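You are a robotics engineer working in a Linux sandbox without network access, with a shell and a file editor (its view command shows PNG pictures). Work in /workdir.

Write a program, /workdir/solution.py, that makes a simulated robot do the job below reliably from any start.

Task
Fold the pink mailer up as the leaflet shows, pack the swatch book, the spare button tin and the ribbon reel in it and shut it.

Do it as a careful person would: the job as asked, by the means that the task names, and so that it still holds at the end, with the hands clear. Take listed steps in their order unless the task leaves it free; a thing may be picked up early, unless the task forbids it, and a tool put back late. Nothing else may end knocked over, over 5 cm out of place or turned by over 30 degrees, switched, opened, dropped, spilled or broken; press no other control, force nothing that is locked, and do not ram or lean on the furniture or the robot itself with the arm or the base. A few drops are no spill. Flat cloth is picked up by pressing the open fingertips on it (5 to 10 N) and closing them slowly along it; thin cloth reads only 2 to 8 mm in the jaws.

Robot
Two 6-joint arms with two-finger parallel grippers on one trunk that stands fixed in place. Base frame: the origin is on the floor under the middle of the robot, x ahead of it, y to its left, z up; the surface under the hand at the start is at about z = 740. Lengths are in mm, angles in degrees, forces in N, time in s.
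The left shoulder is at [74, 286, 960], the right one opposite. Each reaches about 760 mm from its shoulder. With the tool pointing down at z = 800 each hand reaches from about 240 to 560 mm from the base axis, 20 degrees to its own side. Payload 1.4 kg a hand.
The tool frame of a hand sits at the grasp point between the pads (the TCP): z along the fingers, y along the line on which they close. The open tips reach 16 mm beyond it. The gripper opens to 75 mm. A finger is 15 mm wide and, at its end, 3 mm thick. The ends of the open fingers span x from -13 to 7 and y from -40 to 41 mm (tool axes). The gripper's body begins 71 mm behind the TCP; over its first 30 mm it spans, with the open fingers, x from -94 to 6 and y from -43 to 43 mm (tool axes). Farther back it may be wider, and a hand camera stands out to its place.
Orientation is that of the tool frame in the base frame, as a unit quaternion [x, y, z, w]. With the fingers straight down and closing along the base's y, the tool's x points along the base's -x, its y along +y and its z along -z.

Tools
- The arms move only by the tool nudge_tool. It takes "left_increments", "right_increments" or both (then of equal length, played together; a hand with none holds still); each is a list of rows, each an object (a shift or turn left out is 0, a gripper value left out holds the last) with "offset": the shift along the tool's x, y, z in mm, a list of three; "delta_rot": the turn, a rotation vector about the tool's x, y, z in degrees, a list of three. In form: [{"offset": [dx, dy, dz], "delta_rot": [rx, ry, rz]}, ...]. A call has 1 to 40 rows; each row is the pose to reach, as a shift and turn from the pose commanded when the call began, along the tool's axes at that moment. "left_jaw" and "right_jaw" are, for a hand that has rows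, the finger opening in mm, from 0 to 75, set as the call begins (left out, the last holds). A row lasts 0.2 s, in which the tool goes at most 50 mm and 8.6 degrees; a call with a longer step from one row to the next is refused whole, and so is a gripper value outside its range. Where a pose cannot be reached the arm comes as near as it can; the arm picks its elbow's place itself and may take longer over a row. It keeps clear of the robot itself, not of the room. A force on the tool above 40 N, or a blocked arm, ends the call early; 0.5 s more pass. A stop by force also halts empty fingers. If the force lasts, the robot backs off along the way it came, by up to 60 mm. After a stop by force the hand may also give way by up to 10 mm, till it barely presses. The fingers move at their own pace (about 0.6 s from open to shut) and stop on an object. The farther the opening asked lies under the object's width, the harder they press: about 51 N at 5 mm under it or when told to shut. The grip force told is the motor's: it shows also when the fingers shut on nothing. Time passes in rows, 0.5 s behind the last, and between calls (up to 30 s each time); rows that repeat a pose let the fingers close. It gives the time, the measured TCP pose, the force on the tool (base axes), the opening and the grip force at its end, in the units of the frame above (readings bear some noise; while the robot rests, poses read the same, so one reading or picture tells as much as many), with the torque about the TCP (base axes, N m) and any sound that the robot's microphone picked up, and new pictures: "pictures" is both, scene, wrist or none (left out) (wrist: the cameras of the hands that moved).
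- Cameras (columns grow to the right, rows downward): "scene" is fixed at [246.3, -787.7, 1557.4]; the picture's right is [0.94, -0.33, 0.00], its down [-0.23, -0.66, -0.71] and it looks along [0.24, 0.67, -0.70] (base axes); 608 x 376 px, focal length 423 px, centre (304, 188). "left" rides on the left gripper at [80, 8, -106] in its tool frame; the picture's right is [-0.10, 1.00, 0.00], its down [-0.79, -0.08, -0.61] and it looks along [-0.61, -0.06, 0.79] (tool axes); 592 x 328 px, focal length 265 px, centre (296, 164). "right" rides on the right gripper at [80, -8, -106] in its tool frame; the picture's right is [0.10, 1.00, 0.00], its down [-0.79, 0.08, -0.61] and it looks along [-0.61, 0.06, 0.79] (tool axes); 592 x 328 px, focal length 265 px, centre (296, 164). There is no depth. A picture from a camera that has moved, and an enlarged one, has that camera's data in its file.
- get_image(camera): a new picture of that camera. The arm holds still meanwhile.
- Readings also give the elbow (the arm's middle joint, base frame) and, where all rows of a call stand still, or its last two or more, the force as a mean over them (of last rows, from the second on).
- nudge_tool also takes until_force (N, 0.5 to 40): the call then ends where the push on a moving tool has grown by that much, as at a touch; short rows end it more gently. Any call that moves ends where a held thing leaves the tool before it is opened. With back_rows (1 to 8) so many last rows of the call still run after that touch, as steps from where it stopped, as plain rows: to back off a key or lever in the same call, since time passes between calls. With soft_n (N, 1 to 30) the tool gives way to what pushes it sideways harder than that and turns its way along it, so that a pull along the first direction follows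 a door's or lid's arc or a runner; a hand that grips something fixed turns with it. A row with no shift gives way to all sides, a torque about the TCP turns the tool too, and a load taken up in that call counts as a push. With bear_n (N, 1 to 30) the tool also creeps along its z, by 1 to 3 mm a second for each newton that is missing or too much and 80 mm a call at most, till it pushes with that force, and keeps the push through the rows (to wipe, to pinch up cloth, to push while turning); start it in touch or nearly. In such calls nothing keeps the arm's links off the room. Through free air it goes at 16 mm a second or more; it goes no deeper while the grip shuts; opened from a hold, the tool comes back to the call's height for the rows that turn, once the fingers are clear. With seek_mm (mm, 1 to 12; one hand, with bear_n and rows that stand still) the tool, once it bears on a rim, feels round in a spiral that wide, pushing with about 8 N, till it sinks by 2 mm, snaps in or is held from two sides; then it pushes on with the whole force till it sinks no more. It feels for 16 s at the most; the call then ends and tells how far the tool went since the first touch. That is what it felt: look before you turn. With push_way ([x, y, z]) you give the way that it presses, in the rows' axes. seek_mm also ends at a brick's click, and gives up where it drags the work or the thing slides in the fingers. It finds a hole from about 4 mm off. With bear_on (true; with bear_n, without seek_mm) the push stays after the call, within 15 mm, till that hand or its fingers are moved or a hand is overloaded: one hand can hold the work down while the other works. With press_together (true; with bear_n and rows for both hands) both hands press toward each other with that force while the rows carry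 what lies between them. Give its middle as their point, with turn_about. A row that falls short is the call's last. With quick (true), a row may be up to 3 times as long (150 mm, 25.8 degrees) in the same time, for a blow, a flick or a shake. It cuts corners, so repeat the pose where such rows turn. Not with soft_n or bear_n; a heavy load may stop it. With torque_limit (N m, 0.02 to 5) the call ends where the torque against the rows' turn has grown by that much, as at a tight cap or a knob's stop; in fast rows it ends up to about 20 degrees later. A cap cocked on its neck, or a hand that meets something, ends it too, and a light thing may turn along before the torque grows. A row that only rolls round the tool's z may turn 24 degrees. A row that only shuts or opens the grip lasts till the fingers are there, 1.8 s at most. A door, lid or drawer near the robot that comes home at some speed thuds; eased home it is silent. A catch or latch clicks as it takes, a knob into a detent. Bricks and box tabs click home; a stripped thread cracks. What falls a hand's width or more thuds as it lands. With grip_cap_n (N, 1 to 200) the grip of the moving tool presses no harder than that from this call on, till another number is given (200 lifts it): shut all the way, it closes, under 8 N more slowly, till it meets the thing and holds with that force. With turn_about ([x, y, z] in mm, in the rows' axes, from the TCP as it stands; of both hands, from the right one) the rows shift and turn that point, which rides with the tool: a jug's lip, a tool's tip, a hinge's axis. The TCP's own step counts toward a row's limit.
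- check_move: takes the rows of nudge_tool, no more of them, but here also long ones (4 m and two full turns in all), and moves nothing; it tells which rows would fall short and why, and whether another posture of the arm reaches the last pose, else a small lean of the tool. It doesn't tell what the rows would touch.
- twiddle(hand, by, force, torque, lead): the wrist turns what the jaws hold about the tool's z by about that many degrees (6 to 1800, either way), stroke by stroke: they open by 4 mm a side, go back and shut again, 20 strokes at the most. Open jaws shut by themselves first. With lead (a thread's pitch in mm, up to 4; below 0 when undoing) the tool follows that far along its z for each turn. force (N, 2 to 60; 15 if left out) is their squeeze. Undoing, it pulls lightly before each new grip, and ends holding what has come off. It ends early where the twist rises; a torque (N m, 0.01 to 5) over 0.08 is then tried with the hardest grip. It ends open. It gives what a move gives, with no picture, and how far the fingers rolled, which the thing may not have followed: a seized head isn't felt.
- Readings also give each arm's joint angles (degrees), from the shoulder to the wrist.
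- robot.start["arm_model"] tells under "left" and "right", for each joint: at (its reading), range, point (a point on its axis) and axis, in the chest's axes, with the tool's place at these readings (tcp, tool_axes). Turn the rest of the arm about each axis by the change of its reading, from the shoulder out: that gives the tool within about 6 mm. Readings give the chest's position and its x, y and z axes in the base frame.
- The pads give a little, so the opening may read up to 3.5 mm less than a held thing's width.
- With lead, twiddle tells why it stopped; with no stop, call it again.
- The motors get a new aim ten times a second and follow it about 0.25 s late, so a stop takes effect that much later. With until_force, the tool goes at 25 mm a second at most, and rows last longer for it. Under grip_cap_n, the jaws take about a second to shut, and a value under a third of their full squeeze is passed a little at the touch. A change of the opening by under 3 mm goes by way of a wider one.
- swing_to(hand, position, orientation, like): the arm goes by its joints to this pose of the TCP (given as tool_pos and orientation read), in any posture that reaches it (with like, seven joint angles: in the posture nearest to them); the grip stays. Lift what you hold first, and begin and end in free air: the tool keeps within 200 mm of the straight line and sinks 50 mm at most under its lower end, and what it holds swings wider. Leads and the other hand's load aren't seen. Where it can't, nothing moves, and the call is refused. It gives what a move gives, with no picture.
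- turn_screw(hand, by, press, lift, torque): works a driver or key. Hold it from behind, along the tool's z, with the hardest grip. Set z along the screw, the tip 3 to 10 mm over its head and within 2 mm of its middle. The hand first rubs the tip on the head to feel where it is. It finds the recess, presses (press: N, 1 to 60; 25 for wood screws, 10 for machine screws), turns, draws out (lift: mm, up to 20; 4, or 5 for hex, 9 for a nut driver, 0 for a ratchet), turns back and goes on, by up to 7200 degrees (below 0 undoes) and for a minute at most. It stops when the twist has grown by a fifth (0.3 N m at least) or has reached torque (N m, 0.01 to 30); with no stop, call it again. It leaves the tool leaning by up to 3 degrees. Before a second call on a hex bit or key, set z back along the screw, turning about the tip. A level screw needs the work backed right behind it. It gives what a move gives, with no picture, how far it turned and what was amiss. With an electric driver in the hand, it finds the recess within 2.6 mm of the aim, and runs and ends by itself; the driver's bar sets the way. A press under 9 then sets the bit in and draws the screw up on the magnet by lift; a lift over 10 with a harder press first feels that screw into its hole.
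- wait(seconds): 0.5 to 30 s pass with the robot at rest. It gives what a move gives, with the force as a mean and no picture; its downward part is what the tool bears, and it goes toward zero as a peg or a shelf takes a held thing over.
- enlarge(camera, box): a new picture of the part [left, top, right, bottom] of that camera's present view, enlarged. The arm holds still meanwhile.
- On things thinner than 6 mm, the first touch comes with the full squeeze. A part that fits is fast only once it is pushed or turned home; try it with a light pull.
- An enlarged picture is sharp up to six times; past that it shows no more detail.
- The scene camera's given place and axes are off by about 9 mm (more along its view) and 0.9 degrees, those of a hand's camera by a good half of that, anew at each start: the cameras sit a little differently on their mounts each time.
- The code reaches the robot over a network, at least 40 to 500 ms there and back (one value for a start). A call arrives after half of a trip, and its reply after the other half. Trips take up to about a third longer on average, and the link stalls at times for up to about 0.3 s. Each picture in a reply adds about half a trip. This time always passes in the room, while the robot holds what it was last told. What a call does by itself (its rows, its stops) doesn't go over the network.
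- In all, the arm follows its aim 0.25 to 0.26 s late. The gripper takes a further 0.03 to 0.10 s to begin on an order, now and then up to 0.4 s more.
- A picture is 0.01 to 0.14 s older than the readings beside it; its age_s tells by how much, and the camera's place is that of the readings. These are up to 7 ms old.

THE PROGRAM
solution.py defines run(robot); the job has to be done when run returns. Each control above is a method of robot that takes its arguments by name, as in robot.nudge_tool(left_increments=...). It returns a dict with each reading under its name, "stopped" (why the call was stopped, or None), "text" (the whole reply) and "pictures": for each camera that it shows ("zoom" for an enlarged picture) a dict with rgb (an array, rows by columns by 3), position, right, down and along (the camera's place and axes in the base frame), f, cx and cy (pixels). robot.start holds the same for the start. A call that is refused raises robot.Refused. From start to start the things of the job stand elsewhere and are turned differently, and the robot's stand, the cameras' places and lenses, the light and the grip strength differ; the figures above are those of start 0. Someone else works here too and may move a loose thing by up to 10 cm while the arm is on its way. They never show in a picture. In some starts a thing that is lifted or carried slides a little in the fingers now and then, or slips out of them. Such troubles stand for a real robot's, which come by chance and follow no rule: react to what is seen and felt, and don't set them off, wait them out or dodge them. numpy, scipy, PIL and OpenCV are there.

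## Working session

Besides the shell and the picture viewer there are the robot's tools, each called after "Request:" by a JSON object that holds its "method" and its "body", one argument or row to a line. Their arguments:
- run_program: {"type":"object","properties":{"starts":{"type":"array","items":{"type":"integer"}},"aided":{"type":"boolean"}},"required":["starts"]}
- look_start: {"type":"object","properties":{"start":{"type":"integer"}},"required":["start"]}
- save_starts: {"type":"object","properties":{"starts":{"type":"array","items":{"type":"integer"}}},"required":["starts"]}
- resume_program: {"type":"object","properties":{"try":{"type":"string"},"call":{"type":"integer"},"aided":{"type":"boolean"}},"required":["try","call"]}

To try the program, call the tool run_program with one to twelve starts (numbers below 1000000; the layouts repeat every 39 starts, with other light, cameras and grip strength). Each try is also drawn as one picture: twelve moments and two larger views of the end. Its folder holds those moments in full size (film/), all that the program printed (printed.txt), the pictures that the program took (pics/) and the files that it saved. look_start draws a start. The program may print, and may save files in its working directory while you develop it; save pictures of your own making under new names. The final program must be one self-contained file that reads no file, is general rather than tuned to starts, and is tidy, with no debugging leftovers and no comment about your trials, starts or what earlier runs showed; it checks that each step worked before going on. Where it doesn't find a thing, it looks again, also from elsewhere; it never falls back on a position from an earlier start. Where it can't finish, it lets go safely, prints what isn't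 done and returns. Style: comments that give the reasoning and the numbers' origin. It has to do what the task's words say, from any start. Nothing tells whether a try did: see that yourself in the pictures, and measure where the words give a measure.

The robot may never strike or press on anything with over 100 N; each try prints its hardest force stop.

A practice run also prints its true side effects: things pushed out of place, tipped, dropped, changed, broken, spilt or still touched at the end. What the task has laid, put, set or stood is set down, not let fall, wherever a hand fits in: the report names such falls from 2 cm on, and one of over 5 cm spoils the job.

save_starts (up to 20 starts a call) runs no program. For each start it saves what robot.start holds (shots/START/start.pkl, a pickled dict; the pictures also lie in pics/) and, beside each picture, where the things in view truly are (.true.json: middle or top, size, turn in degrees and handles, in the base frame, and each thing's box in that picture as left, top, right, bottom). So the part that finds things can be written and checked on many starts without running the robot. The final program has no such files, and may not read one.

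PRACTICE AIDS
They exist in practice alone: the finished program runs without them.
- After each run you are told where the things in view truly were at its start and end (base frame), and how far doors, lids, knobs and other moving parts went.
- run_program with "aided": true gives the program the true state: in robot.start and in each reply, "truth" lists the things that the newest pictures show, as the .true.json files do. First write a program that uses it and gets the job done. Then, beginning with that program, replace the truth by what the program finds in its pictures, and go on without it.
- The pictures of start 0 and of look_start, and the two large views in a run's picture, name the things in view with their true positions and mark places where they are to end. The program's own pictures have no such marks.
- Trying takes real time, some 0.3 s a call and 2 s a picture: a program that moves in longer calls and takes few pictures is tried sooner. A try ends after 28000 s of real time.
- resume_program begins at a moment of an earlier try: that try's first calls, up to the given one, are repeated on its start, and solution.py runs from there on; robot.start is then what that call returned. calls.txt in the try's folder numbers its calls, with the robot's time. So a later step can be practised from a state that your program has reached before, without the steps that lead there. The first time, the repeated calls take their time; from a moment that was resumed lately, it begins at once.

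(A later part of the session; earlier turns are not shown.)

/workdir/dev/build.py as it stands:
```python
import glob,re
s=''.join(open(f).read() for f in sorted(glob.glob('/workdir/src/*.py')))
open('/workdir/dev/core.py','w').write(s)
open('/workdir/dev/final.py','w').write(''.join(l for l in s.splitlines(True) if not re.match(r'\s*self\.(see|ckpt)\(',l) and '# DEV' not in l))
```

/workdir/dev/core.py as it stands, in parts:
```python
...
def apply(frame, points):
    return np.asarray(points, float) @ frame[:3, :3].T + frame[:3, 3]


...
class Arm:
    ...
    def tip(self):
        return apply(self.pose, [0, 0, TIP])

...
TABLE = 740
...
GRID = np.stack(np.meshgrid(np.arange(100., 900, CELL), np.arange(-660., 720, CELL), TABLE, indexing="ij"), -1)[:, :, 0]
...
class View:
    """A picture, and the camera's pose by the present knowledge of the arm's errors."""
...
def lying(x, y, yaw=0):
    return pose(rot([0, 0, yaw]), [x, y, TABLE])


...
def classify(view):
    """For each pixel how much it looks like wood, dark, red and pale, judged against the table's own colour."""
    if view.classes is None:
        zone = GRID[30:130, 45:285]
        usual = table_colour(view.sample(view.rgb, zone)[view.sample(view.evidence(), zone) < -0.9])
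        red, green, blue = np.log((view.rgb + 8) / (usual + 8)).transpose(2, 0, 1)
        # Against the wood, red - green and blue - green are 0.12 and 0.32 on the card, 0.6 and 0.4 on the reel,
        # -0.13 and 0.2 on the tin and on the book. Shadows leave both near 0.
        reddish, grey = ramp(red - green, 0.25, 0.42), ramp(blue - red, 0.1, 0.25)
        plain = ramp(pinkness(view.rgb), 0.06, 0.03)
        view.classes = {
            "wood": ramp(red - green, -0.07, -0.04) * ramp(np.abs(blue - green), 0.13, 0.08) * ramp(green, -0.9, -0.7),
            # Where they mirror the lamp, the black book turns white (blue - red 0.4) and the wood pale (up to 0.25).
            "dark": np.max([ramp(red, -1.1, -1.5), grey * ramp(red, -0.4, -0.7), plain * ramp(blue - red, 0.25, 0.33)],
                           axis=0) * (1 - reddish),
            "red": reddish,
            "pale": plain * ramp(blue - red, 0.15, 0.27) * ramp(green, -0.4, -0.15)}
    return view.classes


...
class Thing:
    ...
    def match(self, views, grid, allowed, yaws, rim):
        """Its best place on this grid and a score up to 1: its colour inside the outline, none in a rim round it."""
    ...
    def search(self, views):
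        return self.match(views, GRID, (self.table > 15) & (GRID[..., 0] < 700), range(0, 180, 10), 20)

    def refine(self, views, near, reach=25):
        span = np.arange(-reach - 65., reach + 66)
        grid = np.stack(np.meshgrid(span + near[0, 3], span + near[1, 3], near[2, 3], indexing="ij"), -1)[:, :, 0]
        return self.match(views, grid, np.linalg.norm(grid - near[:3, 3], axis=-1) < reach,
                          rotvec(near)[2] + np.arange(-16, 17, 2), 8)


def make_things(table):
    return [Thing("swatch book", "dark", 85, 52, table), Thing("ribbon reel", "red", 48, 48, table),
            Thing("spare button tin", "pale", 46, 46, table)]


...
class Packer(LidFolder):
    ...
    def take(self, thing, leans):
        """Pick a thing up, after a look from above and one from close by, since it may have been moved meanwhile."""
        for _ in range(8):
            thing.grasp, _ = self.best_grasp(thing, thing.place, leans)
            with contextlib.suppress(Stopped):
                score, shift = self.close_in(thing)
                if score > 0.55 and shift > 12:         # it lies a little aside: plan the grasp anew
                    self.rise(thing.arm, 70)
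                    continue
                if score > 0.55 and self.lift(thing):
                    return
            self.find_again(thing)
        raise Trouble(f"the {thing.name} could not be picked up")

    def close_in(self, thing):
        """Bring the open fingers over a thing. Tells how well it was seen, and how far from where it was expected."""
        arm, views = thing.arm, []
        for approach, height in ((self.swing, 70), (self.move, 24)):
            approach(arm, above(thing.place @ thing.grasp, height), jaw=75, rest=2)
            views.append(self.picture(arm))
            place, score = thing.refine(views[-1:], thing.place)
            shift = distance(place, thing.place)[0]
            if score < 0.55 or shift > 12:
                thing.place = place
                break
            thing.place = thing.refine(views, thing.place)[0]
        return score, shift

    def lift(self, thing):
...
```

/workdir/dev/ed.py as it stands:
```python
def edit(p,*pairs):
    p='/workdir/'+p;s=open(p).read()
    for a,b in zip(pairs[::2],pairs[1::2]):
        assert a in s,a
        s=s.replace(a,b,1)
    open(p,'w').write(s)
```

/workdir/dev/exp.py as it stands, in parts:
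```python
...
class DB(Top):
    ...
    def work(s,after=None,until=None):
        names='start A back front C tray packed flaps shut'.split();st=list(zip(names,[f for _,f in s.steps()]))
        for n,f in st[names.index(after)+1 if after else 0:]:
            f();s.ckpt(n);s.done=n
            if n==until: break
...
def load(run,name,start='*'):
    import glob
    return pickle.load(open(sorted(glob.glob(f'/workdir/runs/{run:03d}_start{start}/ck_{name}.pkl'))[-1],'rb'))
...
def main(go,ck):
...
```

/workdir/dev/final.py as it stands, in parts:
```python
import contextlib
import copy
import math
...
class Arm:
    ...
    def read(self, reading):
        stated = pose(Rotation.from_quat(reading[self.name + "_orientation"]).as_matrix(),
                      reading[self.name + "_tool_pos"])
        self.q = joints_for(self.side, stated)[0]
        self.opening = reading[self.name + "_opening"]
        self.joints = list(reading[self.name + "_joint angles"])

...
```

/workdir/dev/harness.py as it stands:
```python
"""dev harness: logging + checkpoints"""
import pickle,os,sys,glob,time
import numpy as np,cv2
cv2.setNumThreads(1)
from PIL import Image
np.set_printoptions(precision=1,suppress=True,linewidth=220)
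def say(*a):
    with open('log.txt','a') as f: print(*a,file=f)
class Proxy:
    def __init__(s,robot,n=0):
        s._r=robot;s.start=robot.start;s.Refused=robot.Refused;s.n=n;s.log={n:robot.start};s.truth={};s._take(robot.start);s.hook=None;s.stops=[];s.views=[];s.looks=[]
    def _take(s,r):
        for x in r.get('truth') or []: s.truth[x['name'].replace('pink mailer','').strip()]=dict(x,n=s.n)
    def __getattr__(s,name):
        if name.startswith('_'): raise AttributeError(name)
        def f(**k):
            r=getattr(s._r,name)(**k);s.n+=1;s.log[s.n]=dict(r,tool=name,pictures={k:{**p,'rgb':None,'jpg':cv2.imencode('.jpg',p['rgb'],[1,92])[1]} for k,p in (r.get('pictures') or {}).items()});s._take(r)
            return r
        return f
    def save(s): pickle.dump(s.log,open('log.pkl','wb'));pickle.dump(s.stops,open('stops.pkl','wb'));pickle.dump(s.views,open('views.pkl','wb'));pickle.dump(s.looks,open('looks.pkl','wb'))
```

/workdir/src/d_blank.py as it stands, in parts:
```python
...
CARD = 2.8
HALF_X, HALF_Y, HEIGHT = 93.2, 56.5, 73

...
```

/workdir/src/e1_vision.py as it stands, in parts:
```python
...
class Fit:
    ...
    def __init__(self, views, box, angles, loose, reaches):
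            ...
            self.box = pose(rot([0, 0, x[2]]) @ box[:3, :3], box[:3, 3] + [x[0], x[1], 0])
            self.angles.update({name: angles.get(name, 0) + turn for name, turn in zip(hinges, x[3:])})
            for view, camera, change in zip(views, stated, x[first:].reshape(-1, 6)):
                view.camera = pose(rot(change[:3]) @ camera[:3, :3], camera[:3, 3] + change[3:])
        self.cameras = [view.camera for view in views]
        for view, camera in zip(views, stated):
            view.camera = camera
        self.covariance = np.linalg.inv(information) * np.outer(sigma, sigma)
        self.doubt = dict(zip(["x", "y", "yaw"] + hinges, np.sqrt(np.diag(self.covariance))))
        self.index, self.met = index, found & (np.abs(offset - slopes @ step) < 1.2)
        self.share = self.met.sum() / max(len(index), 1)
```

View /workdir/dev/a.png

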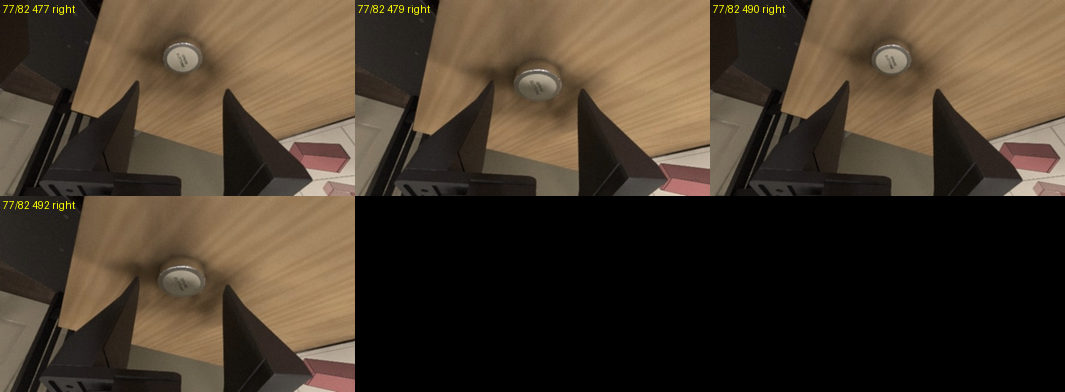

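```bash
cd /workdir/dev; cat > t22.py <<'EOF'
# close views of things: score and error, over stored runs
from exp import *
import glob,sys,multiprocessing as mp
def gather(d):
    try: n0,B,_=pickle.load(open(d+'/ck_start.pkl','rb'))
    except Exception as e: return []
    L=pickle.load(open(d+'/log.pkl','rb'));vs=pickle.load(open(d+'/views.pkl','rb'));out=[]
    for n,name,q,way,op,*_ in vs[36:]:
        arm=B.arms[name];arm.q,arm.way,arm.opening=q,way,op;tip=arm.tip
        if tip[2]>TABLE+85 or op<70 or not hasattr(arm,'gains'): continue
        for x in L[n].get('truth') or []:
            for t in B.things:
                if x['name']==t.name:
                    P=B.G@lying(*x['centre'][:2],x['yaw'])
                    if np.hypot(*(P[:2,3]-tip[:2]))<50:
                        p=dict(L[n]['pictures'][name]);p['rgb']=cv2.imdecode(p['jpg'],1);v=View(p,arm);v.arm=None
                        out.append((d[8:],n,t.name,tip[2]-TABLE,P,v,B.table.astype('f2')))
    return out
if __name__=='__main__':
    with mp.Pool(2) as p: R=sum(p.map(gather,sorted(sum([glob.glob('../runs/'+a) for a in sys.argv[1:]],[])),1),[])
    pickle.dump(R,open('/tmp/close.pkl','wb'));print(len(R))
EOF
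cat > t23.py <<'EOF'
from exp import *
import sys,multiprocessing as mp
R=pickle.load(open('/tmp/close.pkl','rb'))
def ev(i):
    d,n,name,h,P,v,T=R[i];t=[t for t in make_things(T.astype('f4')) if t.name==name][0]
    p,s=t.refine([v],P);v.classes=None
    return name,h>50,s,np.hypot(*(p-P)[:2,3]),d,n
if __name__=='__main__':
    with mp.Pool(2) as p: O=p.map(ev,range(len(R)),8)
    for name in sorted({o[0] for o in O}):
        for hi in (1,0):
            o=sorted([o for o in O if o[0]==name and o[1]==hi],key=lambda o:o[2]);s=np.array([x[2:4] for x in o])
            print(name,'high' if hi else 'low',len(o),'score',np.percentile(s[:,0],[0,5,20,50]).round(2),'err',np.percentile(s[:,1],[50,90,100]).round(1),[(x[4][:3]+'/'+x[4][9:],x[5],round(x[2],2)) for x in o[:4]])
EOF
time python3 t22.py '07[2-7]_*'; time python3 t23.py
```

```text
144
ribbon reel high 23 score [0.7 0.8 0.8 0.8] err [4.2 6.6 8.5] [('077/82', 104, 0.74), ('077/81', 423, 0.75), ('077/80', 415, 0.78), ('077/83', 92, 0.79)]
ribbon reel low 23 score [0.6 0.7 0.8 0.8] err [ 5.1  6.7 10.2] [('077/81', 425, 0.58), ('077/80', 417, 0.7), ('077/113', 414, 0.74), ('077/80', 94, 0.77)]
spare button tin high 27 score [0.3 0.8 0.8 0.9] err [ 3.   4.2 19.7] [('077/82', 426, 0.29), ('077/82', 503, 0.8), ('077/82', 477, 0.8), ('077/82', 490, 0.81)]
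spare button tin low 25 score [0.4 0.5 0.8 0.9] err [2.9 5.6 5.8] [('077/82', 492, 0.43), ('077/82', 479, 0.47), ('077/82', 505, 0.51), ('077/82', 455, 0.76)]
swatch book high 23 score [0.8 0.8 0.9 0.9] err [2.2 4.6 6.2] [('077/87', 429, 0.78), ('077/113', 396, 0.83), ('077/94', 393, 0.85), ('077/81', 407, 0.86)]
swatch book low 23 score [0.7 0.7 0.8 0.9] err [2.2 5.2 6.8] [('077/87', 431, 0.7), ('077/94', 395, 0.74), ('077/78', 418, 0.75), ('077/81', 409, 0.75)]
real	0m3.451s
user	0m4.311s
sys	0m0.900s

real	0m5.497s
user	0m8.750s
sys	0m1.214s
```

```bash
cd /workdir; cat > /tmp/e2.py <<'EOF'
import sys; sys.path.insert(0,'/workdir/dev')
from ed import edit
edit('src/g_items.py',
'''                score, shift = self.close_in(thing)
                if score > 0.55 and shift > 12:         # it lies a little aside: plan the grasp anew
''','''                seen, shift = self.close_in(thing)
                if seen and shift > 12:                 # it lies a little aside: plan the grasp anew
''',
'''                if score > 0.55 and self.lift(thing):
''','''                if seen and self.lift(thing):
''',
'''Tells how well it was seen, and how far from where it was expected."""
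        arm, views = thing.arm, []
        for approach, height in ((self.swing, 70), (self.move, 24)):
''','''Tells whether it was seen, and how far from where it was expected."""
        arm, views = thing.arm, []
        # From close by the hand's shadow dulls the colours, so a poorer match is enough there.
        for approach, height, enough in ((self.swing, 70, 0.55), (self.move, 24, 0.35)):
''',
'''            if score < 0.55 or shift > 12:
''','''            if score < enough or shift > 12:
''',
'''        return score, shift
''','''        return score >= enough, shift
''')
EOF
python3 /tmp/e2.py; python3 dev/build.py; cd dev; cat > t24.py <<'EOF'
from exp import *
import glob,multiprocessing as mp
def one(f):
    B,V,tr=pickle.load(open(f,'rb'));o=[]
    for t in make_things(B.table):
        P=apply(B.G,tr[t.name]['centre']);p,s=t.search(V)
        p2,s2=t.match(V,GRID,(t.table>15)&(GRID[...,0]<700)&(np.linalg.norm(GRID-P,axis=-1)>50),range(0,180,10),20)
        o+=[s,np.hypot(*(p[:2,3]-P[:2])),s2]
    return o
if __name__=='__main__':
    with mp.Pool(2) as p: O=np.array(p.map(one,glob.glob('/tmp/cal_*.pkl')))
    np.set_printoptions(precision=2,suppress=True);print(len(O));print(np.percentile(O,[0,10,50,90,100],axis=0))
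EOF
time python3 t24.py; sed -i 's/ramp(green, -0.4, -0.15)}/ramp(green, -0.55, -0.3)}/' core.py; python3 t24.py;  python3 t23.py | grep tin
```

```text
44
[[ 0.63  0.93  0.16  0.5   0.76  0.    0.7   1.88  0.29]
 [ 0.73  2.53  0.19  0.53  2.71  0.    0.81  2.4   0.34]
 [ 0.8   3.9   0.22  0.61  4.99  0.01  0.85  4.05  0.4 ]
 [ 0.85  5.02  0.25  0.68  7.39  0.02  0.87  5.75  0.46]
 [ 0.87  5.58  0.28  0.76 10.52  0.03  0.89  7.84  0.49]]
44
[[ 0.63  0.93  0.16  0.5   0.76  0.    0.7   1.88  0.32]
 [ 0.73  2.53  0.19  0.53  2.71  0.    0.81  2.27  0.39]
 [ 0.8   3.9   0.22  0.61  4.99  0.01  0.86  4.08  0.45]
 [ 0.85  5.02  0.25  0.68  7.39  0.02  0.88  5.75  0.51]
 [ 0.87  5.58  0.28  0.76 10.52  0.03  0.89  7.84  0.58]]
spare button tin high 27 score [0.3 0.8 0.9 0.9] err [ 2.5  4.2 20.9] [('077/82', 426, 0.34), ('077/82', 503, 0.85), ('077/84', 414, 0.85), ('077/82', 477, 0.85)]
spare button tin low 25 score [0.7 0.7 0.9 0.9] err [2.7 4.5 5.5] [('077/82', 492, 0.67), ('077/82', 479, 0.68), ('077/82', 505, 0.7), ('077/84', 416, 0.85)]
real	2m9.640s
user	3m48.648s
sys	0m2.430s
```

```bash
cd /workdir; cat > /tmp/e3.py <<'EOF'
import sys; sys.path.insert(0,'/workdir/dev')
from ed import edit
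edit('src/a_geom.py','import contextlib\n','''"""Fold the pink mailer as its leaflet shows, pack the swatch book, the button tin and the ribbon reel, and shut it.

The flat blank's outline is known, so it first serves as the target from which the hand cameras learn the errors of
both arms. The things are then put aside and the blank is pushed to where both hands reach it. One hand holds it
down while the other folds; each fold is checked by fitting the mailer's model to a picture, and repeated if need be.
Lengths are in mm, angles in degrees, forces in N, and a pose is a 4 x 4 matrix in the base frame.
"""
import contextlib
''')
EOF
python3 /tmp/e3.py; python3 dev/build.py; python3 -m pyflakes dev/final.py 2>&1 | head; cat > dev/lint.py <<'EOF'
import ast,re,collections,sys
src=open('/workdir/dev/final.py').read();T=ast.parse(src)
# unused locals
for f in ast.walk(T):
    if isinstance(f,ast.FunctionDef):
        st={n.id for n in ast.walk(f) if isinstance(n,ast.Name) and isinstance(n.ctx,ast.Store)}|{a.arg for a in f.args.args}
        ld={n.id for n in ast.walk(f) if isinstance(n,ast.Name) and isinstance(n.ctx,ast.Load)}
        u=st-ld-{'_','self'}
        if u: print('unused local',f.name,u)
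names=[n.name for n in ast.walk(T) if isinstance(n,(ast.FunctionDef,ast.ClassDef))]+[t.id for n in T.body if isinstance(n,ast.Assign) for x in n.targets for t in ast.walk(x) if isinstance(t,ast.Name)]+[a.asname or a.name for n in T.body if isinstance(n,(ast.Import,ast.ImportFrom)) for a in n.names]
used=collections.Counter([n.id for n in ast.walk(T) if isinstance(n,ast.Name) and isinstance(n.ctx,ast.Load)]+[n.attr for n in ast.walk(T) if isinstance(n,ast.Attribute) and isinstance(n.ctx,ast.Load)])
print('unused',[n for n in names if not used[n]])
print('attrs never read',{n.attr for n in ast.walk(T) if isinstance(n,ast.Attribute) and isinstance(n.ctx,ast.Store) and not used[n.attr]})
import builtins
allst={n.id for n in ast.walk(T) if isinstance(n,ast.Name) and isinstance(n.ctx,ast.Store)}|{a.arg for n in ast.walk(T) if isinstance(n,ast.arguments) for a in n.args+[x for x in (n.vararg,n.kwarg) if x]+n.kwonlyargs}|set(names)|set(dir(builtins))|{'trouble'}
print('undefined',{n.id for n in ast.walk(T) if isinstance(n,ast.Name)}-allst)
print('long',[(i+1,len(l)) for i,l in enumerate(src.splitlines()) if len(l)>125],'lines',len(src.splitlines()))
EOF
python3 dev/lint.py; cd dev; SH=0 OTH=30 F=409,114,-8 python3 t2.py 409 114 -8 687 2>&1 | tail -12
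```

```text
python3.13: No module named pyflakes
unused ['run', '__init__', '__init__', '__init__', '__init__', '__init__', '__init__', '__init__', '__call__', '__init__', 'EY', 'HALF_X']
attrs never read {'doubt'}
undefined set()
long [] lines 2241
```

```bash
cd /workdir; cat > /tmp/e4.py <<'EOF'
import sys; sys.path.insert(0,'/workdir/dev')
from ed import edit
edit('src/d_blank.py','HALF_X, HALF_Y, HEIGHT = 93.2, 56.5, 73','HALF_Y, HEIGHT = 56.5, 73')
edit('src/e1_vision.py','''        self.doubt = dict(zip(["x", "y", "yaw"] + hinges, np.sqrt(np.diag(self.covariance))))
        self.index, self.met = index, found & (np.abs(offset - slopes @ step) < 1.2)
''','''        self.met = found & (np.abs(offset - slopes @ step) < 1.2)
''')
EOF
python3 /tmp/e4.py; grep -n '\.index\b' src/*.py; python3 dev/build.py; python3 dev/lint.py; cat > solution.py <<'EOF'
import sys,time,os
sys.path.insert(0,'/workdir/dev')
from exp import *
def go(B):
    B.work(until='front')
run=main(go,None)
EOF
```

```text
unused ['run', '__init__', '__init__', '__init__', '__init__', '__init__', '__init__', '__init__', '__call__', '__init__', 'EY']
attrs never read set()
undefined set()
long [] lines 2240
```

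Request:
{"method": "run_program", "body": {
  "starts": [87,94,83],
  "aided": true
}}

```text
start 87: the program ran to its end; ended at 515 s after 228 calls; force stops 0; side effects: mailer is still touched; picture: runs/078_start87/film.png
truly, at the start (base frame, mm): pink mailer middle [285.0, 12.0, 741.0], turned -100.0 degrees; swatch book middle [472.0, 306.0, 748.0], turned 27.0 degrees; pink mailer inside top [289.0, 11.0, 743.0], turned -100.0 degrees; spare button tin middle [467.0, -245.0, 748.0], turned 173.0 degrees; ribbon reel middle [328.0, -317.0, 748.0], turned 107.0 degrees; pink mailer right inner wall middle [249.0, -194.0, 741.0], turned to 0.0 degrees (shut 90.0, open 0.0); pink mailer right wall top middle [256.0, -156.0, 741.0], turned to 0.0 degrees (shut 90.0, open 0.0); pink mailer right back ear middle [355.0, -118.0, 741.0], turned to 0.0 degrees (shut 90.0, open 0.0); pink mailer right outer wall middle [263.0, -116.0, 741.0], turned to -0.0 degrees (shut 90.0, open 0.0); pink mailer left outer wall middle [308.0, 140.0, 741.0], turned to -0.0 degrees (shut 90.0, open 0.0); pink mailer left wall top middle [315.0, 179.0, 741.0], turned to 0.0 degrees (shut 90.0, open 0.0); pink mailer right lid wing middle [447.0, -128.0, 741.0], turned to 0.0 degrees (shut 90.0, open 0.0); pink mailer left back ear middle [396.0, 109.0, 741.0], turned to 0.0 degrees (shut 90.0, open 0.0); pink mailer left inner wall middle [322.0, 217.0, 741.0], turned to 0.0 degrees (shut 90.0, open 0.0); pink mailer left front ear middle [215.0, 141.0, 741.0], turned to -0.0 degrees (shut 90.0, open 0.0); pink mailer back wall middle [377.0, -5.0, 741.0], turned to -0.0 degrees (shut 90.0, open 0.0)
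truly, at the end (base frame, mm): pink mailer middle [417.0, 109.0, 741.0], turned -5.0 degrees; pink mailer inside top [417.0, 113.0, 743.0], turned -5.0 degrees; spare button tin middle [334.0, -354.0, 748.0], turned 174.0 degrees; ribbon reel middle [330.0, -439.0, 748.0], turned 106.0 degrees; pink mailer left back ear middle [309.0, 192.0, 773.0], turned to -13.7 degrees (shut 90.0, open 0.0); pink mailer back wall middle [423.0, 177.0, 777.0], turned to 72.8 degrees (shut 90.0, open 0.0); pink mailer left outer wall middle [288.0, 121.0, 742.0], turned to 0.0 degrees (shut 90.0, open 0.0); pink mailer left front ear middle [297.0, 54.0, 776.0], turned to -12.0 degrees (shut 90.0, open 0.0); pink mailer front wall middle [412.0, 49.0, 777.0], turned to 83.5 degrees (shut 90.0, open 0.0); pink mailer left wall top middle [248.0, 124.0, 742.0], turned to -0.0 degrees (shut 90.0, open 0.0); pink mailer left lid wing middle [317.0, 214.0, 863.0], turned to 0.0 degrees (shut 90.0, open 0.0); pink mailer lid middle [425.0, 205.0, 863.0], turned to -1.1 degrees (shut 90.0, open 0.0); pink mailer left inner wall middle [209.0, 127.0, 742.0], turned to -0.0 degrees (shut 90.0, open 0.0); pink mailer right back ear middle [537.0, 172.0, 773.0], turned to -13.7 degrees (shut 90.0, open 0.0); pink mailer right outer wall middle [547.0, 98.0, 742.0], turned to 0.0 degrees (shut 90.0, open 0.0); pink mailer right front ear middle [526.0, 34.0, 776.0], turned to -12.0 degrees (shut 90.0, open 0.0)
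truly, parts that move: pink mailer right inner wall turns from 90 (shut) to 0 (open) degrees: 0 at the start, 0 to 0.1 on the way, 0.1 at the end; pink mailer right wall top turns from 90 (shut) to 0 (open) degrees: 0 at the start, -0.1 to 0 on the way, -0.1 at the end; pink mailer right back ear turns from 90 (shut) to 0 (open) degrees: 0 at the start, -41.9 to 0 on the way, -13.7 at the end; pink mailer right outer wall turns from 90 (shut) to 0 (open) degrees: -0 at the start, -0.3 to 0.1 on the way, 0 at the end; pink mailer left outer wall turns from 90 (shut) to 0 (open) degrees: -0 at the start, -0.2 to 0.3 on the way, 0 at the end; pink mailer left wall top turns from 90 (shut) to 0 (open) degrees: 0 at the start, 0 to 0 on the way, -0 at the end; pink mailer right lid wing turns from 90 (shut) to 0 (open) degrees: 0 at the start, 0 to 0 on the way, 0 at the end; pink mailer left back ear turns from 90 (shut) to 0 (open) degrees: 0 at the start, -41.9 to 0 on the way, -13.7 at the end
reached front

start 94: the program ran to its end; ended at 441 s after 205 calls; force stops 0; side effects: mailer is still touched; picture: runs/078_start94/film.png
truly, at the start (base frame, mm): pink mailer middle [399.0, 109.0, 741.0], turned -14.0 degrees; swatch book middle [300.0, 452.0, 748.0], turned 52.0 degrees; pink mailer inside top [400.0, 113.0, 743.0], turned -14.0 degrees; spare button tin middle [408.0, -145.0, 748.0], turned -2.0 degrees; ribbon reel middle [335.0, -71.0, 748.0], turned -163.0 degrees; pink mailer front wall middle [376.0, 19.0, 741.0], turned to 0.0 degrees (shut 90.0, open 0.0); pink mailer left front ear middle [264.0, 49.0, 741.0], turned to -0.0 degrees (shut 90.0, open 0.0); pink mailer left back ear middle [309.0, 226.0, 741.0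], turned to 0.0 degrees (shut 90.0, open 0.0); pink mailer right front ear middle [488.0, -8.0, 741.0], turned to -0.0 degrees (shut 90.0, open 0.0); pink mailer left lid wing middle [338.0, 314.0, 741.0], turned to 0.0 degrees (shut 90.0, open 0.0); pink mailer left outer wall middle [273.0, 141.0, 741.0], turned to -0.0 degrees (shut 90.0, open 0.0); pink mailer left wall top middle [234.0, 151.0, 741.0], turned to 0.0 degrees (shut 90.0, open 0.0); pink mailer back wall middle [421.0, 200.0, 741.0], turned to -0.0 degrees (shut 90.0, open 0.0); pink mailer left inner wall middle [196.0, 161.0, 741.0], turned to 0.0 degrees (shut 90.0, open 0.0); pink mailer lid middle [444.0, 288.0, 741.0], turned to -0.0 degrees (shut 90.0, open 0.0); pink mailer right outer wall middle [525.0, 77.0, 741.0], turned to -0.0 degrees (shut 90.0, open 0.0)
truly, at the end (base frame, mm): pink mailer middle [408.0, 108.0, 741.0], turned -5.0 degrees; swatch book middle [307.0, 522.0, 748.0], turned -45.0 degrees; ribbon reel middle [326.0, -354.0, 748.0], turned -163.0 degrees; pink mailer left back ear middle [301.0, 190.0, 774.0], turned to -16.9 degrees (shut 90.0, open 0.0); pink mailer back wall middle [414.0, 174.0, 777.0], turned to 75.7 degrees (shut 90.0, open 0.0); pink mailer left outer wall middle [279.0, 120.0, 742.0], turned to 0.0 degrees (shut 90.0, open 0.0); pink mailer left wall top middle [239.0, 123.0, 742.0], turned to -0.0 degrees (shut 90.0, open 0.0); pink mailer left front ear middle [288.0, 53.0, 776.0], turned to -12.2 degrees (shut 90.0, open 0.0); pink mailer front wall middle [403.0, 48.0, 777.0], turned to 83.5 degrees (shut 90.0, open 0.0); pink mailer left lid wing middle [307.0, 206.0, 865.0], turned to 0.0 degrees (shut 90.0, open 0.0); pink mailer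 lid middle [416.0, 197.0, 865.0], turned to -1.0 degrees (shut 90.0, open 0.0); pink mailer left inner wall middle [200.0, 126.0, 742.0], turned to -0.0 degrees (shut 90.0, open 0.0); pink mailer right back ear middle [528.0, 171.0, 774.0], turned to -17.0 degrees (shut 90.0, open 0.0); pink mailer right outer wall middle [538.0, 97.0, 742.0], turned to 0.0 degrees (shut 90.0, open 0.0); pink mailer right front ear middle [517.0, 33.0, 776.0], turned to -12.2 degrees (shut 90.0, open 0.0); pink mailer right lid wing middle [525.0, 187.0, 865.0], turned to 0.0 degrees (shut 90.0, open 0.0)
truly, parts that move: pink mailer front wall turns from 90 (shut) to 0 (open) degrees: 0 at the start, 0 to 148.1 on the way, 83.5 at the end; pink mailer left front ear turns from 90 (shut) to 0 (open) degrees: -0 at the start, -30.6 to 0.1 on the way, -12.2 at the end; pink mailer left back ear turns from 90 (shut) to 0 (open) degrees: 0 at the start, -47.4 to 0.4 on the way, -16.9 at the end; pink mailer right front ear turns from 90 (shut) to 0 (open) degrees: -0 at the start, -30.6 to -0 on the way, -12.2 at the end; pink mailer left lid wing turns from 90 (shut) to 0 (open) degrees: 0 at the start, 0 to 0 on the way, 0 at the end; pink mailer left outer wall turns from 90 (shut) to 0 (open) degrees: -0 at the start, -0.3 to 0.3 on the way, 0 at the end; pink mailer left wall top turns from 90 (shut) to 0 (open) degrees: 0 at the start, 0 to 0 on the way, -0 at the end; pink mailer back wall turns from 90 (shut) to 0 (open) degrees: -0 at the start, -0 to 153.9 on the way, 75.7 at the end
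reached front

start 83: the program ran to its end; ended at 455 s after 212 calls; force stops 0; side effects: mailer is still touched; picture: runs/078_start83/film.png
truly, at the start (base frame, mm): pink mailer middle [462.0, 91.0, 741.0], turned -11.0 degrees; swatch book middle [350.0, 376.0, 748.0], turned 20.0 degrees; pink mailer inside top [463.0, 95.0, 743.0], turned -11.0 degrees; spare button tin middle [583.0, -149.0, 748.0], turned 105.0 degrees; ribbon reel middle [510.0, -219.0, 748.0], turned 72.0 degrees; pink mailer left back ear middle [366.0, 203.0, 741.0], turned to 0.0 degrees (shut 90.0, open 0.0); pink mailer left outer wall middle [334.0, 116.0, 741.0], turned to -0.0 degrees (shut 90.0, open 0.0); pink mailer left lid wing middle [390.0, 293.0, 741.0], turned to 0.0 degrees (shut 90.0, open 0.0); pink mailer left wall top middle [295.0, 124.0, 741.0], turned to 0.0 degrees (shut 90.0, open 0.0); pink mailer left inner wall middle [257.0, 131.0, 741.0], turned to 0.0 degrees (shut 90.0, open 0.0); pink mailer back wall middle [480.0, 183.0, 741.0], turned to -0.0 degrees (shut 90.0, open 0.0); pink mailer lid middle [497.0, 272.0, 741.0], turned to -0.0 degrees (shut 90.0, open 0.0); pink mailer left front ear middle [331.0, 23.0, 741.0], turned to -0.0 degrees (shut 90.0, open 0.0); pink mailer tuck flap middle [514.0, 358.0, 741.0], turned to -0.0 degrees (shut 90.0, open 0.0); pink mailer front wall middle [444.0, 0.0, 741.0], turned to 0.0 degrees (shut 90.0, open 0.0); pink mailer right back ear middle [592.0, 159.0, 741.0], turned to 0.0 degrees (shut 90.0, open 0.0)
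truly, at the end (base frame, mm): pink mailer middle [409.0, 99.0, 741.0], turned -5.0 degrees; spare button tin middle [479.0, -169.0, 748.0], turned 104.0 degrees; ribbon reel middle [543.0, -233.0, 748.0], turned 73.0 degrees; pink mailer left back ear middle [301.0, 182.0, 773.0], turned to -12.1 degrees (shut 90.0, open 0.0); pink mailer back wall middle [415.0, 168.0, 776.0], turned to 70.5 degrees (shut 90.0, open 0.0); pink mailer left outer wall middle [280.0, 110.0, 742.0], turned to 0.0 degrees (shut 90.0, open 0.0); pink mailer left wall top middle [240.0, 113.0, 742.0], turned to -0.0 degrees (shut 90.0, open 0.0); pink mailer front wall middle [404.0, 40.0, 778.0], turned to 84.4 degrees (shut 90.0, open 0.0); pink mailer left front ear middle [290.0, 40.0, 776.0], turned to -20.1 degrees (shut 90.0, open 0.0); pink mailer left lid wing middle [308.0, 208.0, 861.0], turned to 0.0 degrees (shut 90.0, open 0.0); pink mailer lid middle [417.0, 199.0, 862.0], turned to -1.0 degrees (shut 90.0, open 0.0); pink mailer left inner wall middle [201.0, 116.0, 742.0], turned to -0.0 degrees (shut 90.0, open 0.0); pink mailer right back ear middle [529.0, 163.0, 773.0], turned to -12.0 degrees (shut 90.0, open 0.0); pink mailer right outer wall middle [539.0, 89.0, 742.0], turned to 0.0 degrees (shut 90.0, open 0.0); pink mailer right front ear middle [517.0, 22.0, 776.0], turned to -20.1 degrees (shut 90.0, open 0.0); pink mailer right lid wing middle [526.0, 190.0, 861.0], turned to 0.0 degrees (shut 90.0, open 0.0)
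truly, parts that move: pink mailer left back ear turns from 90 (shut) to 0 (open) degrees: 0 at the start, -39.4 to 0 on the way, -12.1 at the end; pink mailer left outer wall turns from 90 (shut) to 0 (open) degrees: -0 at the start, -0 to 0.3 on the way, 0 at the end; pink mailer left lid wing turns from 90 (shut) to 0 (open) degrees: 0 at the start, 0 to 0 on the way, 0 at the end; pink mailer left wall top turns from 90 (shut) to 0 (open) degrees: 0 at the start, 0 to 0 on the way, -0 at the end; pink mailer left inner wall turns from 90 (shut) to 0 (open) degrees: 0 at the start, 0 to 0 on the way, -0 at the end; pink mailer back wall turns from 90 (shut) to 0 (open) degrees: -0 at the start, -0 to 150.3 on the way, 70.5 at the end; pink mailer lid turns from 90 (shut) to 0 (open) degrees: -0 at the start, -1.3 to 9.2 on the way, -1 at the end; pink mailer left front ear turns from 90 (shut) to 0 (open) degrees: -0 at the start, -39.6 to -0 on the way, -20.1 at the end
reached front
```

```bash
cd /workdir; for s in 87 94 83; do echo == $s; grep -h "LOOK\|AGAIN\|TROUBLE\|took\|CKPT" runs/078_start$s/log.txt | cut -c1-170; done; grep -B8 -A3 "took" runs/078_start83/log.txt | cut -c1-100 | head -0; grep -A7 took runs/078_start83/log.txt | cut -c1-100; awk '/CKPT A/,/CKPT back/' runs/078_start87/log.txt | tail -22 | cut -c1-130
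```

```text
== 87
   took [ 317.7 -320.9    0. ] true [ 316.7 -322.7  105.9] lean 0
   took [460.5 299.6  26. ] true [458.7 302.1  26.9] lean 0
   took [ 454.  -249.5    0. ] true [ 451.8 -248.9  172.9] lean 0
CKPT start 117
CKPT A 158
   LOOK left [410.6 127.   -9.8] prior off [ 0.1 -2.4] err [ 2.  -2.1] 0.1 met 538 0.85 {'back': (57, 56)}
   LOOK left [410.6 126.4  -9.8] prior off [ 1.9 -1.5] err [ 0.5 -0.3] -0.1 met 446 0.89 {'back': (90, 88)}
CKPT back 196
   LOOK right [404.3 104.4  -5. ] prior off [ 0.2 -6.4] err [1.6 1.4] -0.1 met 314 0.82 {'front': (50, 50)}
   LOOK right [404.4 104.6  -5.2] prior off [1.5 1.3] err [-0.5  0.3] 0.2 met 593 0.79 {'front': (84, 84)}
CKPT front 228
== 94
   took [293.5 448.5  52. ] true [296.4 451.6  51.8] lean 0
   took [ 401.8 -145.2    0. ] true [ 402.2 -147.8   -2.2] lean 0
   took [332.2 -72.4   0. ] true [ 328.4  -73.6 -163.2] lean 0
CKPT start 117
CKPT A 135
   LOOK left [400.4 129.6  -9.9] prior off [ 0.8 -2.5] err [ 2.1 -3.1] 0.0 met 434 0.66 {'back': (56, 56)}
   LOOK left [400.  129.  -10.1] prior off [ 2.4 -2.5] err [ 2.2 -0.5] 0.3 met 380 0.92 {'back': (91, 89)}
CKPT back 173
   LOOK right [401.1 105.1  -5.2] prior off [ 3.6 -6.8] err [1.1 3.1] 0.3 met 347 0.86 {'front': (49, 49)}
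   LOOK right [401.1 105.4  -5.2] prior off [1.1 2.9] err [ 0.9 -1.3] -0.0 met 541 0.76 {'front': (85, 84)}
CKPT front 205
== 83
   took [341.7 378.9  20. ] true [343.3 379.6  20.5] lean 0
   took [ 503.7 -210.3    0. ] true [ 503.2 -215.1   72.5] lean 0
   took [ 577.1 -145.     0. ] true [ 575.6 -146.5  105.5] lean 24
CKPT start 117
CKPT A 142
   LOOK left [417.1 113.2  -7.1] prior off [ 1.6 -1. ] err [2.2 0.9] -0.1 met 408 0.59 {'back': (57, 56)}
   LOOK left [417.5 111.4  -7.2] prior off [1.5 2.7] err [1.9 0.6] -0.1 met 319 0.80 {'back': (86, 84)}
CKPT back 180
   LOOK right [401.8 102.4  -4.3] prior off [ 2.5 -4.2] err [2.  1.8] 0.2 met 376 0.96 {'front': (50, 49)}
   LOOK right [401.8 102.5  -4.2] prior off [2.  1.7] err [1. 1.] -0.0 met 609 0.82 {'front': (86, 84)}
CKPT front 212
   took [341.7 378.9  20. ] true [343.3 379.6  20.5] lean 0
[86] l -229,392,26 off 1,2,0 F 0.1,-0.3,-0.0 o52 
[87] l -231,390,1 off -1,0,-1 F 0.2,-0.2,-9.2 o52 
[88] l -229,392,3 off 0,2,2 F 0.2,-0.1,-1.6 o52 
[89] l -230,391,3 off 0,2,2 F 0.2,-0.1,-1.5 o70 
[90] l -230,389,67 off -1,-0,-2 F 0.1,-0.1,0.9 o70 
[91] l -177,277,189 off 1,0,1 F -0.2,0.4,-1.0 o70 
   take ribbon reel [ 507.3 -212.1    0. ]
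--
   took [ 503.7 -210.3    0. ] true [ 503.2 -215.1   72.5] lean 0
[99] r 137,-297,26 off -2,1,0 F -0.5,-0.1,0.1 o47 
[100] r 135,-298,-0 off -1,1,-1 F -0.1,-0.2,-9.1 o47 
[101] r 138,-298,3 off 0,0,1 F 0.4,0.2,-0.8 o47 
[102] r 140,-298,3 off 1,1,1 F 0.3,0.2,-0.6 o66 
[103] r 139,-298,65 off 0,0,-4 F -0.2,0.2,1.0 o66 
[104] r -31,-508,186 off 1,1,-2 F -0.3,0.2,0.5 o66 
   take spare button tin [ 575.9 -142.1    0. ]
--
   took [ 577.1 -145.     0. ] true [ 575.6 -146.5  105.5] lean 24
[112] r 61,-253,23 off -3,-2,-5 F -0.4,-0.2,2.2 o44 
[113] r 61,-251,3 off -1,1,-0 F 0.4,-0.3,-9.5 o44 
[114] r 64,-251,4 off -0,1,-0 F 0.2,-0.2,-0.1 o44 
[115] r 65,-250,4 off 0,1,0 F 0.2,-0.1,-0.6 o64 
[116] r 63,-252,66 off -1,-1,-2 F -0.4,-0.1,0.7 o64 
[117] r -32,-509,189 off -0,0,0 F 0.2,-0.1,0.2 o64 
CKPT start 117
[174] l -140,280,227 off -0,-0,-2 F -0.2,-0.1,0.4 o75 
   SEE 177: box 423 132 741 -10.0 0 back=56 lid=1 tuck=1
   LOOK left [410.6 127.   -9.8] prior off [ 0.1 -2.4] err [ 2.  -2.1] 0.1 met 538 0.85 {'back': (57, 56)}
[178] r -4,-29,4 off 5,0,-1 F -0.5,-0.3,-0.2 o0 
[179] r -9,-31,7 off 1,-1,-2 F -0.4,-0.7,-0.1 o0 
[180] r -3,-58,4 off -3,-3,-6 F -0.0,0.6,0.0 o0 
[181] r -6,-60,-3 off -0,-2,-1 F 0.2,0.6,-12.8 o0 
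[182] l -2,231,214 off -2,2,-0 F 0.5,-0.5,-0.4 o0 
[183] l -1,6,50 off -1,-14,10 F 1.2,-0.2,-7.2 o0 
[184] l -2,-1,42 off 0,-9,12 F 1.5,-4.1,-15.0 o0 
[185] l -2,-3,38 off 3,-12,10 F 3.0,-3.3,-18.7 o0 
[186] l -2,-3,36 off 5,-13,8 F 3.7,-1.6,-20.3 o0 
[187] l -1,-2,33 off 5,-13,6 F 4.2,0.2,-20.2 o0 
   SEE 188: box 423 131 741 -10.0 0 RbackE=-42 LbackE=-42 back=152 lid=-2
[189] l 0,152,90 off 0,0,1 F 0.0,-0.3,-0.0 o0 
[190] r -4,-57,5 off 2,1,-1 F -0.4,0.1,-0.4 o0 
[191] r -5,-57,9 off 1,1,-1 F -0.2,0.1,-0.2 o0 
[192] r -2,-96,14 off -2,-1,-6 F -0.1,-0.0,0.1 o0 
[193] l -144,279,227 off -2,-1,-1 F 0.9,-0.1,-0.6 o75 
   SEE 196: box 423 131 741 -10.0 0 RbackE=-19 LbackE=-19 back=88 lid=0
   LOOK left [410.6 126.4  -9.8] prior off [ 1.9 -1.5] err [ 0.5 -0.3] -0.1 met 446 0.89 {'back': (90, 88)}
CKPT back 196
```

```bash
cd /workdir; cp dev/final.py solution.py; cp dev/final.py bak/final_v1.py; python3 -c "import solution"; grep -n "DEV\|self.see\|ckpt" solution.py
```

```text
1812:                self.seek(thing, self.arms.values())
1917:        self.seek(thing, [arm])
```

Request:
{"method": "run_program", "body": {
  "starts": [122,127,128,130,132,135,137,142,143,146,150,153]
}}

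```text
start 122: the program ran to its end; ended at 1254 s after 506 calls; force stops 0; side effects: none; picture: runs/079_start122/film.png
truly, at the start (base frame, mm): pink mailer middle [462.0, 91.0, 741.0], turned -11.0 degrees; swatch book middle [350.0, 376.0, 748.0], turned 20.0 degrees; pink mailer inside top [463.0, 95.0, 743.0], turned -11.0 degrees; spare button tin middle [583.0, -149.0, 748.0], turned 105.0 degrees; ribbon reel middle [510.0, -219.0, 748.0], turned 72.0 degrees; pink mailer left back ear middle [366.0, 203.0, 741.0], turned to 0.0 degrees (shut 90.0, open 0.0); pink mailer left outer wall middle [334.0, 116.0, 741.0], turned to -0.0 degrees (shut 90.0, open 0.0); pink mailer left wall top middle [295.0, 124.0, 741.0], turned to 0.0 degrees (shut 90.0, open 0.0); pink mailer left inner wall middle [257.0, 131.0, 741.0], turned to 0.0 degrees (shut 90.0, open 0.0); pink mailer back wall middle [480.0, 183.0, 741.0], turned to -0.0 degrees (shut 90.0, open 0.0); pink mailer left lid wing middle [390.0, 293.0, 741.0], turned to 0.0 degrees (shut 90.0, open 0.0); pink mailer left front ear middle [331.0, 23.0, 741.0], turned to -0.0 degrees (shut 90.0, open 0.0); pink mailer lid middle [497.0, 272.0, 741.0], turned to -0.0 degrees (shut 90.0, open 0.0); pink mailer front wall middle [444.0, 0.0, 741.0], turned to 0.0 degrees (shut 90.0, open 0.0); pink mailer right back ear middle [592.0, 159.0, 741.0], turned to 0.0 degrees (shut 90.0, open 0.0); pink mailer tuck flap middle [514.0, 358.0, 741.0], turned to -0.0 degrees (shut 90.0, open 0.0)
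truly, at the end (base frame, mm): pink mailer right front ear middle [407.0, -102.0, 777.0], turned to 89.5 degrees (shut 90.0, open 0.0); pink mailer right wall top middle [431.0, -82.0, 815.0], turned to 86.7 degrees (shut 90.0, open 0.0); pink mailer left wall top middle [318.0, 58.0, 815.0], turned to 80.9 degrees (shut 90.0, open 0.0); pink mailer right outer wall middle [433.0, -85.0, 778.0], turned to 89.6 degrees (shut 90.0, open 0.0); pink mailer left outer wall middle [316.0, 61.0, 778.0], turned to 89.7 degrees (shut 90.0, open 0.0); pink mailer right inner wall middle [429.0, -79.0, 779.0], turned to 92.8 degrees (shut 90.0, open 0.0); pink mailer right lid wing middle [427.0, -74.0, 785.0], turned to 92.9 degrees (shut 90.0, open 0.0); pink mailer left inner wall middle [320.0, 55.0, 780.0], turned to 98.4 degrees (shut 90.0, open 0.0); pink mailer left lid wing middle [325.0, 52.0, 785.0], turned to 93.0 degrees (shut 90.0, open 0.0); pink mailer front wall middle [330.0, -48.0, 778.0], turned to 89.3 degrees (shut 90.0, open 0.0); pink mailer tuck flap middle [333.0, -46.0, 777.0], turned to 88.3 degrees (shut 90.0, open 0.0); pink mailer back wall middle [418.0, 23.0, 778.0], turned to 91.0 degrees (shut 90.0, open 0.0); pink mailer lid middle [375.0, -12.0, 812.0], turned to 91.4 degrees (shut 90.0, open 0.0)
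truly, parts that move: pink mailer left back ear turns from 90 (shut) to 0 (open) degrees: 0 at the start, -32.4 to 172 on the way, 89.5 at the end; pink mailer left outer wall turns from 90 (shut) to 0 (open) degrees: -0 at the start, -0.1 to 90.4 on the way, 89.7 at the end; pink mailer left wall top turns from 90 (shut) to 0 (open) degrees: 0 at the start, 0 to 96.2 on the way, 80.9 at the end; pink mailer left inner wall turns from 90 (shut) to 0 (open) degrees: 0 at the start, 0 to 109.5 on the way, 98.4 at the end; pink mailer back wall turns from 90 (shut) to 0 (open) degrees: -0 at the start, -0 to 149.9 on the way, 91 at the end; pink mailer left lid wing turns from 90 (shut) to 0 (open) degrees: 0 at the start, 0 to 172 on the way, 93 at the end; pink mailer left front ear turns from 90 (shut) to 0 (open) degrees: -0 at the start, -30.5 to 172 on the way, 89.5 at the end; pink mailer lid turns from 90 (shut) to 0 (open) degrees: -0 at the start, -7.6 to 91.4 on the way, 91.4 at the end
The mailer is folded, packed and shut.

start 127: the program ran to its end; ended at 1194 s after 517 calls; force stops 0; side effects: none; picture: runs/079_start127/film.png
truly, at the start (base frame, mm): pink mailer middle [477.0, 13.0, 741.0], turned -158.0 degrees; swatch book middle [334.0, 255.0, 748.0], turned 78.0 degrees; pink mailer inside top [478.0, 9.0, 743.0], turned -158.0 degrees; spare button tin middle [377.0, -386.0, 748.0], turned 22.0 degrees; ribbon reel middle [344.0, -183.0, 748.0], turned -162.0 degrees; pink mailer right front ear middle [336.0, 55.0, 741.0], turned to -0.0 degrees (shut 90.0, open 0.0); pink mailer right back ear middle [404.0, -115.0, 741.0], turned to 0.0 degrees (shut 90.0, open 0.0); pink mailer right lid wing middle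 [444.0, -199.0, 741.0], turned to 0.0 degrees (shut 90.0, open 0.0); pink mailer front wall middle [443.0, 99.0, 741.0], turned to 0.0 degrees (shut 90.0, open 0.0); pink mailer right outer wall middle [356.0, -36.0, 741.0], turned to -0.0 degrees (shut 90.0, open 0.0); pink mailer right wall top middle [319.0, -50.0, 741.0], turned to 0.0 degrees (shut 90.0, open 0.0); pink mailer right inner wall middle [283.0, -65.0, 741.0], turned to 0.0 degrees (shut 90.0, open 0.0); pink mailer back wall middle [512.0, -74.0, 741.0], turned to -0.0 degrees (shut 90.0, open 0.0); pink mailer lid middle [546.0, -159.0, 741.0], turned to -0.0 degrees (shut 90.0, open 0.0); pink mailer tuck flap middle [578.0, -240.0, 741.0], turned to -0.0 degrees (shut 90.0, open 0.0); pink mailer left front ear middle [550.0, 141.0, 741.0], turned to -0.0 degrees (shut 90.0, open 0.0)
truly, at the end (base frame, mm): pink mailer middle [360.0, -39.0, 741.0], turned -50.0 degrees; pink mailer right front ear middle [393.0, -128.0, 777.0], turned to 89.5 degrees (shut 90.0, open 0.0); pink mailer right wall top middle [417.0, -108.0, 815.0], turned to 80.6 degrees (shut 90.0, open 0.0); pink mailer right outer wall middle [419.0, -111.0, 778.0], turned to 89.7 degrees (shut 90.0, open 0.0); pink mailer right inner wall middle [415.0, -105.0, 780.0], turned to 98.7 degrees (shut 90.0, open 0.0); pink mailer right lid wing middle [413.0, -100.0, 785.0], turned to 91.9 degrees (shut 90.0, open 0.0); pink mailer front wall middle [316.0, -75.0, 778.0], turned to 89.3 degrees (shut 90.0, open 0.0); pink mailer tuck flap middle [318.0, -73.0, 777.0], turned to 88.3 degrees (shut 90.0, open 0.0); pink mailer lid middle [360.0, -39.0, 812.0], turned to 91.4 degrees (shut 90.0, open 0.0); pink mailer left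 wall top middle [302.0, 31.0, 815.0], turned to 82.8 degrees (shut 90.0, open 0.0); pink mailer left outer wall middle [300.0, 33.0, 778.0], turned to 89.7 degrees (shut 90.0, open 0.0); pink mailer left inner wall middle [305.0, 28.0, 779.0], turned to 96.6 degrees (shut 90.0, open 0.0); pink mailer left lid wing middle [309.0, 25.0, 785.0], turned to 92.1 degrees (shut 90.0, open 0.0); pink mailer back wall middle [403.0, -3.0, 778.0], turned to 91.0 degrees (shut 90.0, open 0.0)
truly, parts that move: pink mailer right front ear turns from 90 (shut) to 0 (open) degrees: -0 at the start, -37 to 168.5 on the way, 89.5 at the end; pink mailer right back ear turns from 90 (shut) to 0 (open) degrees: 0 at the start, -50 to 172 on the way, 89.5 at the end; pink mailer right lid wing turns from 90 (shut) to 0 (open) degrees: 0 at the start, 0 to 172 on the way, 91.9 at the end; pink mailer front wall turns from 90 (shut) to 0 (open) degrees: 0 at the start, 0 to 149.9 on the way, 89.3 at the end; pink mailer right outer wall turns from 90 (shut) to 0 (open) degrees: -0 at the start, -0.2 to 90.3 on the way, 89.7 at the end; pink mailer right wall top turns from 90 (shut) to 0 (open) degrees: 0 at the start, -0.1 to 99.1 on the way, 80.6 at the end; pink mailer right inner wall turns from 90 (shut) to 0 (open) degrees: 0 at the start, 0 to 111.2 on the way, 98.7 at the end; pink mailer back wall turns from 90 (shut) to 0 (open) degrees: -0 at the start, -0 to 152.9 on the way, 91 at the end
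The mailer is folded, packed and shut.

start 128: the program ran to its end; ended at 1044 s after 500 calls; force stops 0; side effects: none; picture: runs/079_start128/film.png
truly, at the start (base frame, mm): pink mailer middle [421.0, 38.0, 741.0], turned -71.0 degrees; swatch book middle [475.0, 311.0, 748.0], turned -41.0 degrees; pink mailer inside top [425.0, 39.0, 743.0], turned -71.0 degrees; spare button tin middle [312.0, -234.0, 748.0], turned -13.0 degrees; ribbon reel middle [398.0, -268.0, 748.0], turned -17.0 degrees; pink mailer left front ear middle [298.0, 118.0, 741.0], turned to -0.0 degrees (shut 90.0, open 0.0); pink mailer left outer wall middle [380.0, 161.0, 741.0], turned to -0.0 degrees (shut 90.0, open 0.0); pink mailer front wall middle [333.0, 8.0, 741.0], turned to -0.0 degrees (shut 90.0, open 0.0); pink mailer left wall top middle [367.0, 199.0, 741.0], turned to 0.0 degrees (shut 90.0, open 0.0); pink mailer right front ear middle [371.0, -101.0, 741.0], turned to -0.0 degrees (shut 90.0, open 0.0); pink mailer right inner wall middle [488.0, -161.0, 741.0], turned to 0.0 degrees (shut 90.0, open 0.0); pink mailer right wall top middle [475.0, -123.0, 741.0], turned to 0.0 degrees (shut 90.0, open 0.0); pink mailer left inner wall middle [355.0, 236.0, 741.0], turned to 0.0 degrees (shut 90.0, open 0.0); pink mailer right outer wall middle [463.0, -86.0, 741.0], turned to -0.0 degrees (shut 90.0, open 0.0); pink mailer left back ear middle [472.0, 176.0, 741.0], turned to 0.0 degrees (shut 90.0, open 0.0); pink mailer back wall middle [510.0, 67.0, 741.0], turned to -0.0 degrees (shut 90.0, open 0.0)
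truly, at the end (base frame, mm): pink mailer right front ear middle [385.0, -128.0, 777.0], turned to 89.5 degrees (shut 90.0, open 0.0); pink mailer right wall top middle [410.0, -108.0, 815.0], turned to 83.1 degrees (shut 90.0, open 0.0); pink mailer right outer wall middle [412.0, -111.0, 778.0], turned to 89.7 degrees (shut 90.0, open 0.0); pink mailer right inner wall middle [407.0, -105.0, 779.0], turned to 96.3 degrees (shut 90.0, open 0.0); pink mailer right lid wing middle [405.0, -100.0, 785.0], turned to 92.0 degrees (shut 90.0, open 0.0); pink mailer front wall middle [309.0, -73.0, 778.0], turned to 89.3 degrees (shut 90.0, open 0.0); pink mailer tuck flap middle [311.0, -71.0, 777.0], turned to 88.3 degrees (shut 90.0, open 0.0); pink mailer lid middle [354.0, -37.0, 812.0], turned to 91.4 degrees (shut 90.0, open 0.0); pink mailer left wall top middle [298.0, 33.0, 815.0], turned to 80.5 degrees (shut 90.0, open 0.0); pink mailer left outer wall middle [296.0, 36.0, 778.0], turned to 89.7 degrees (shut 90.0, open 0.0); pink mailer left inner wall middle [300.0, 30.0, 780.0], turned to 98.8 degrees (shut 90.0, open 0.0); pink mailer left lid wing middle [305.0, 27.0, 785.0], turned to 91.8 degrees (shut 90.0, open 0.0); pink mailer back wall middle [398.0, -3.0, 778.0], turned to 91.0 degrees (shut 90.0, open 0.0)
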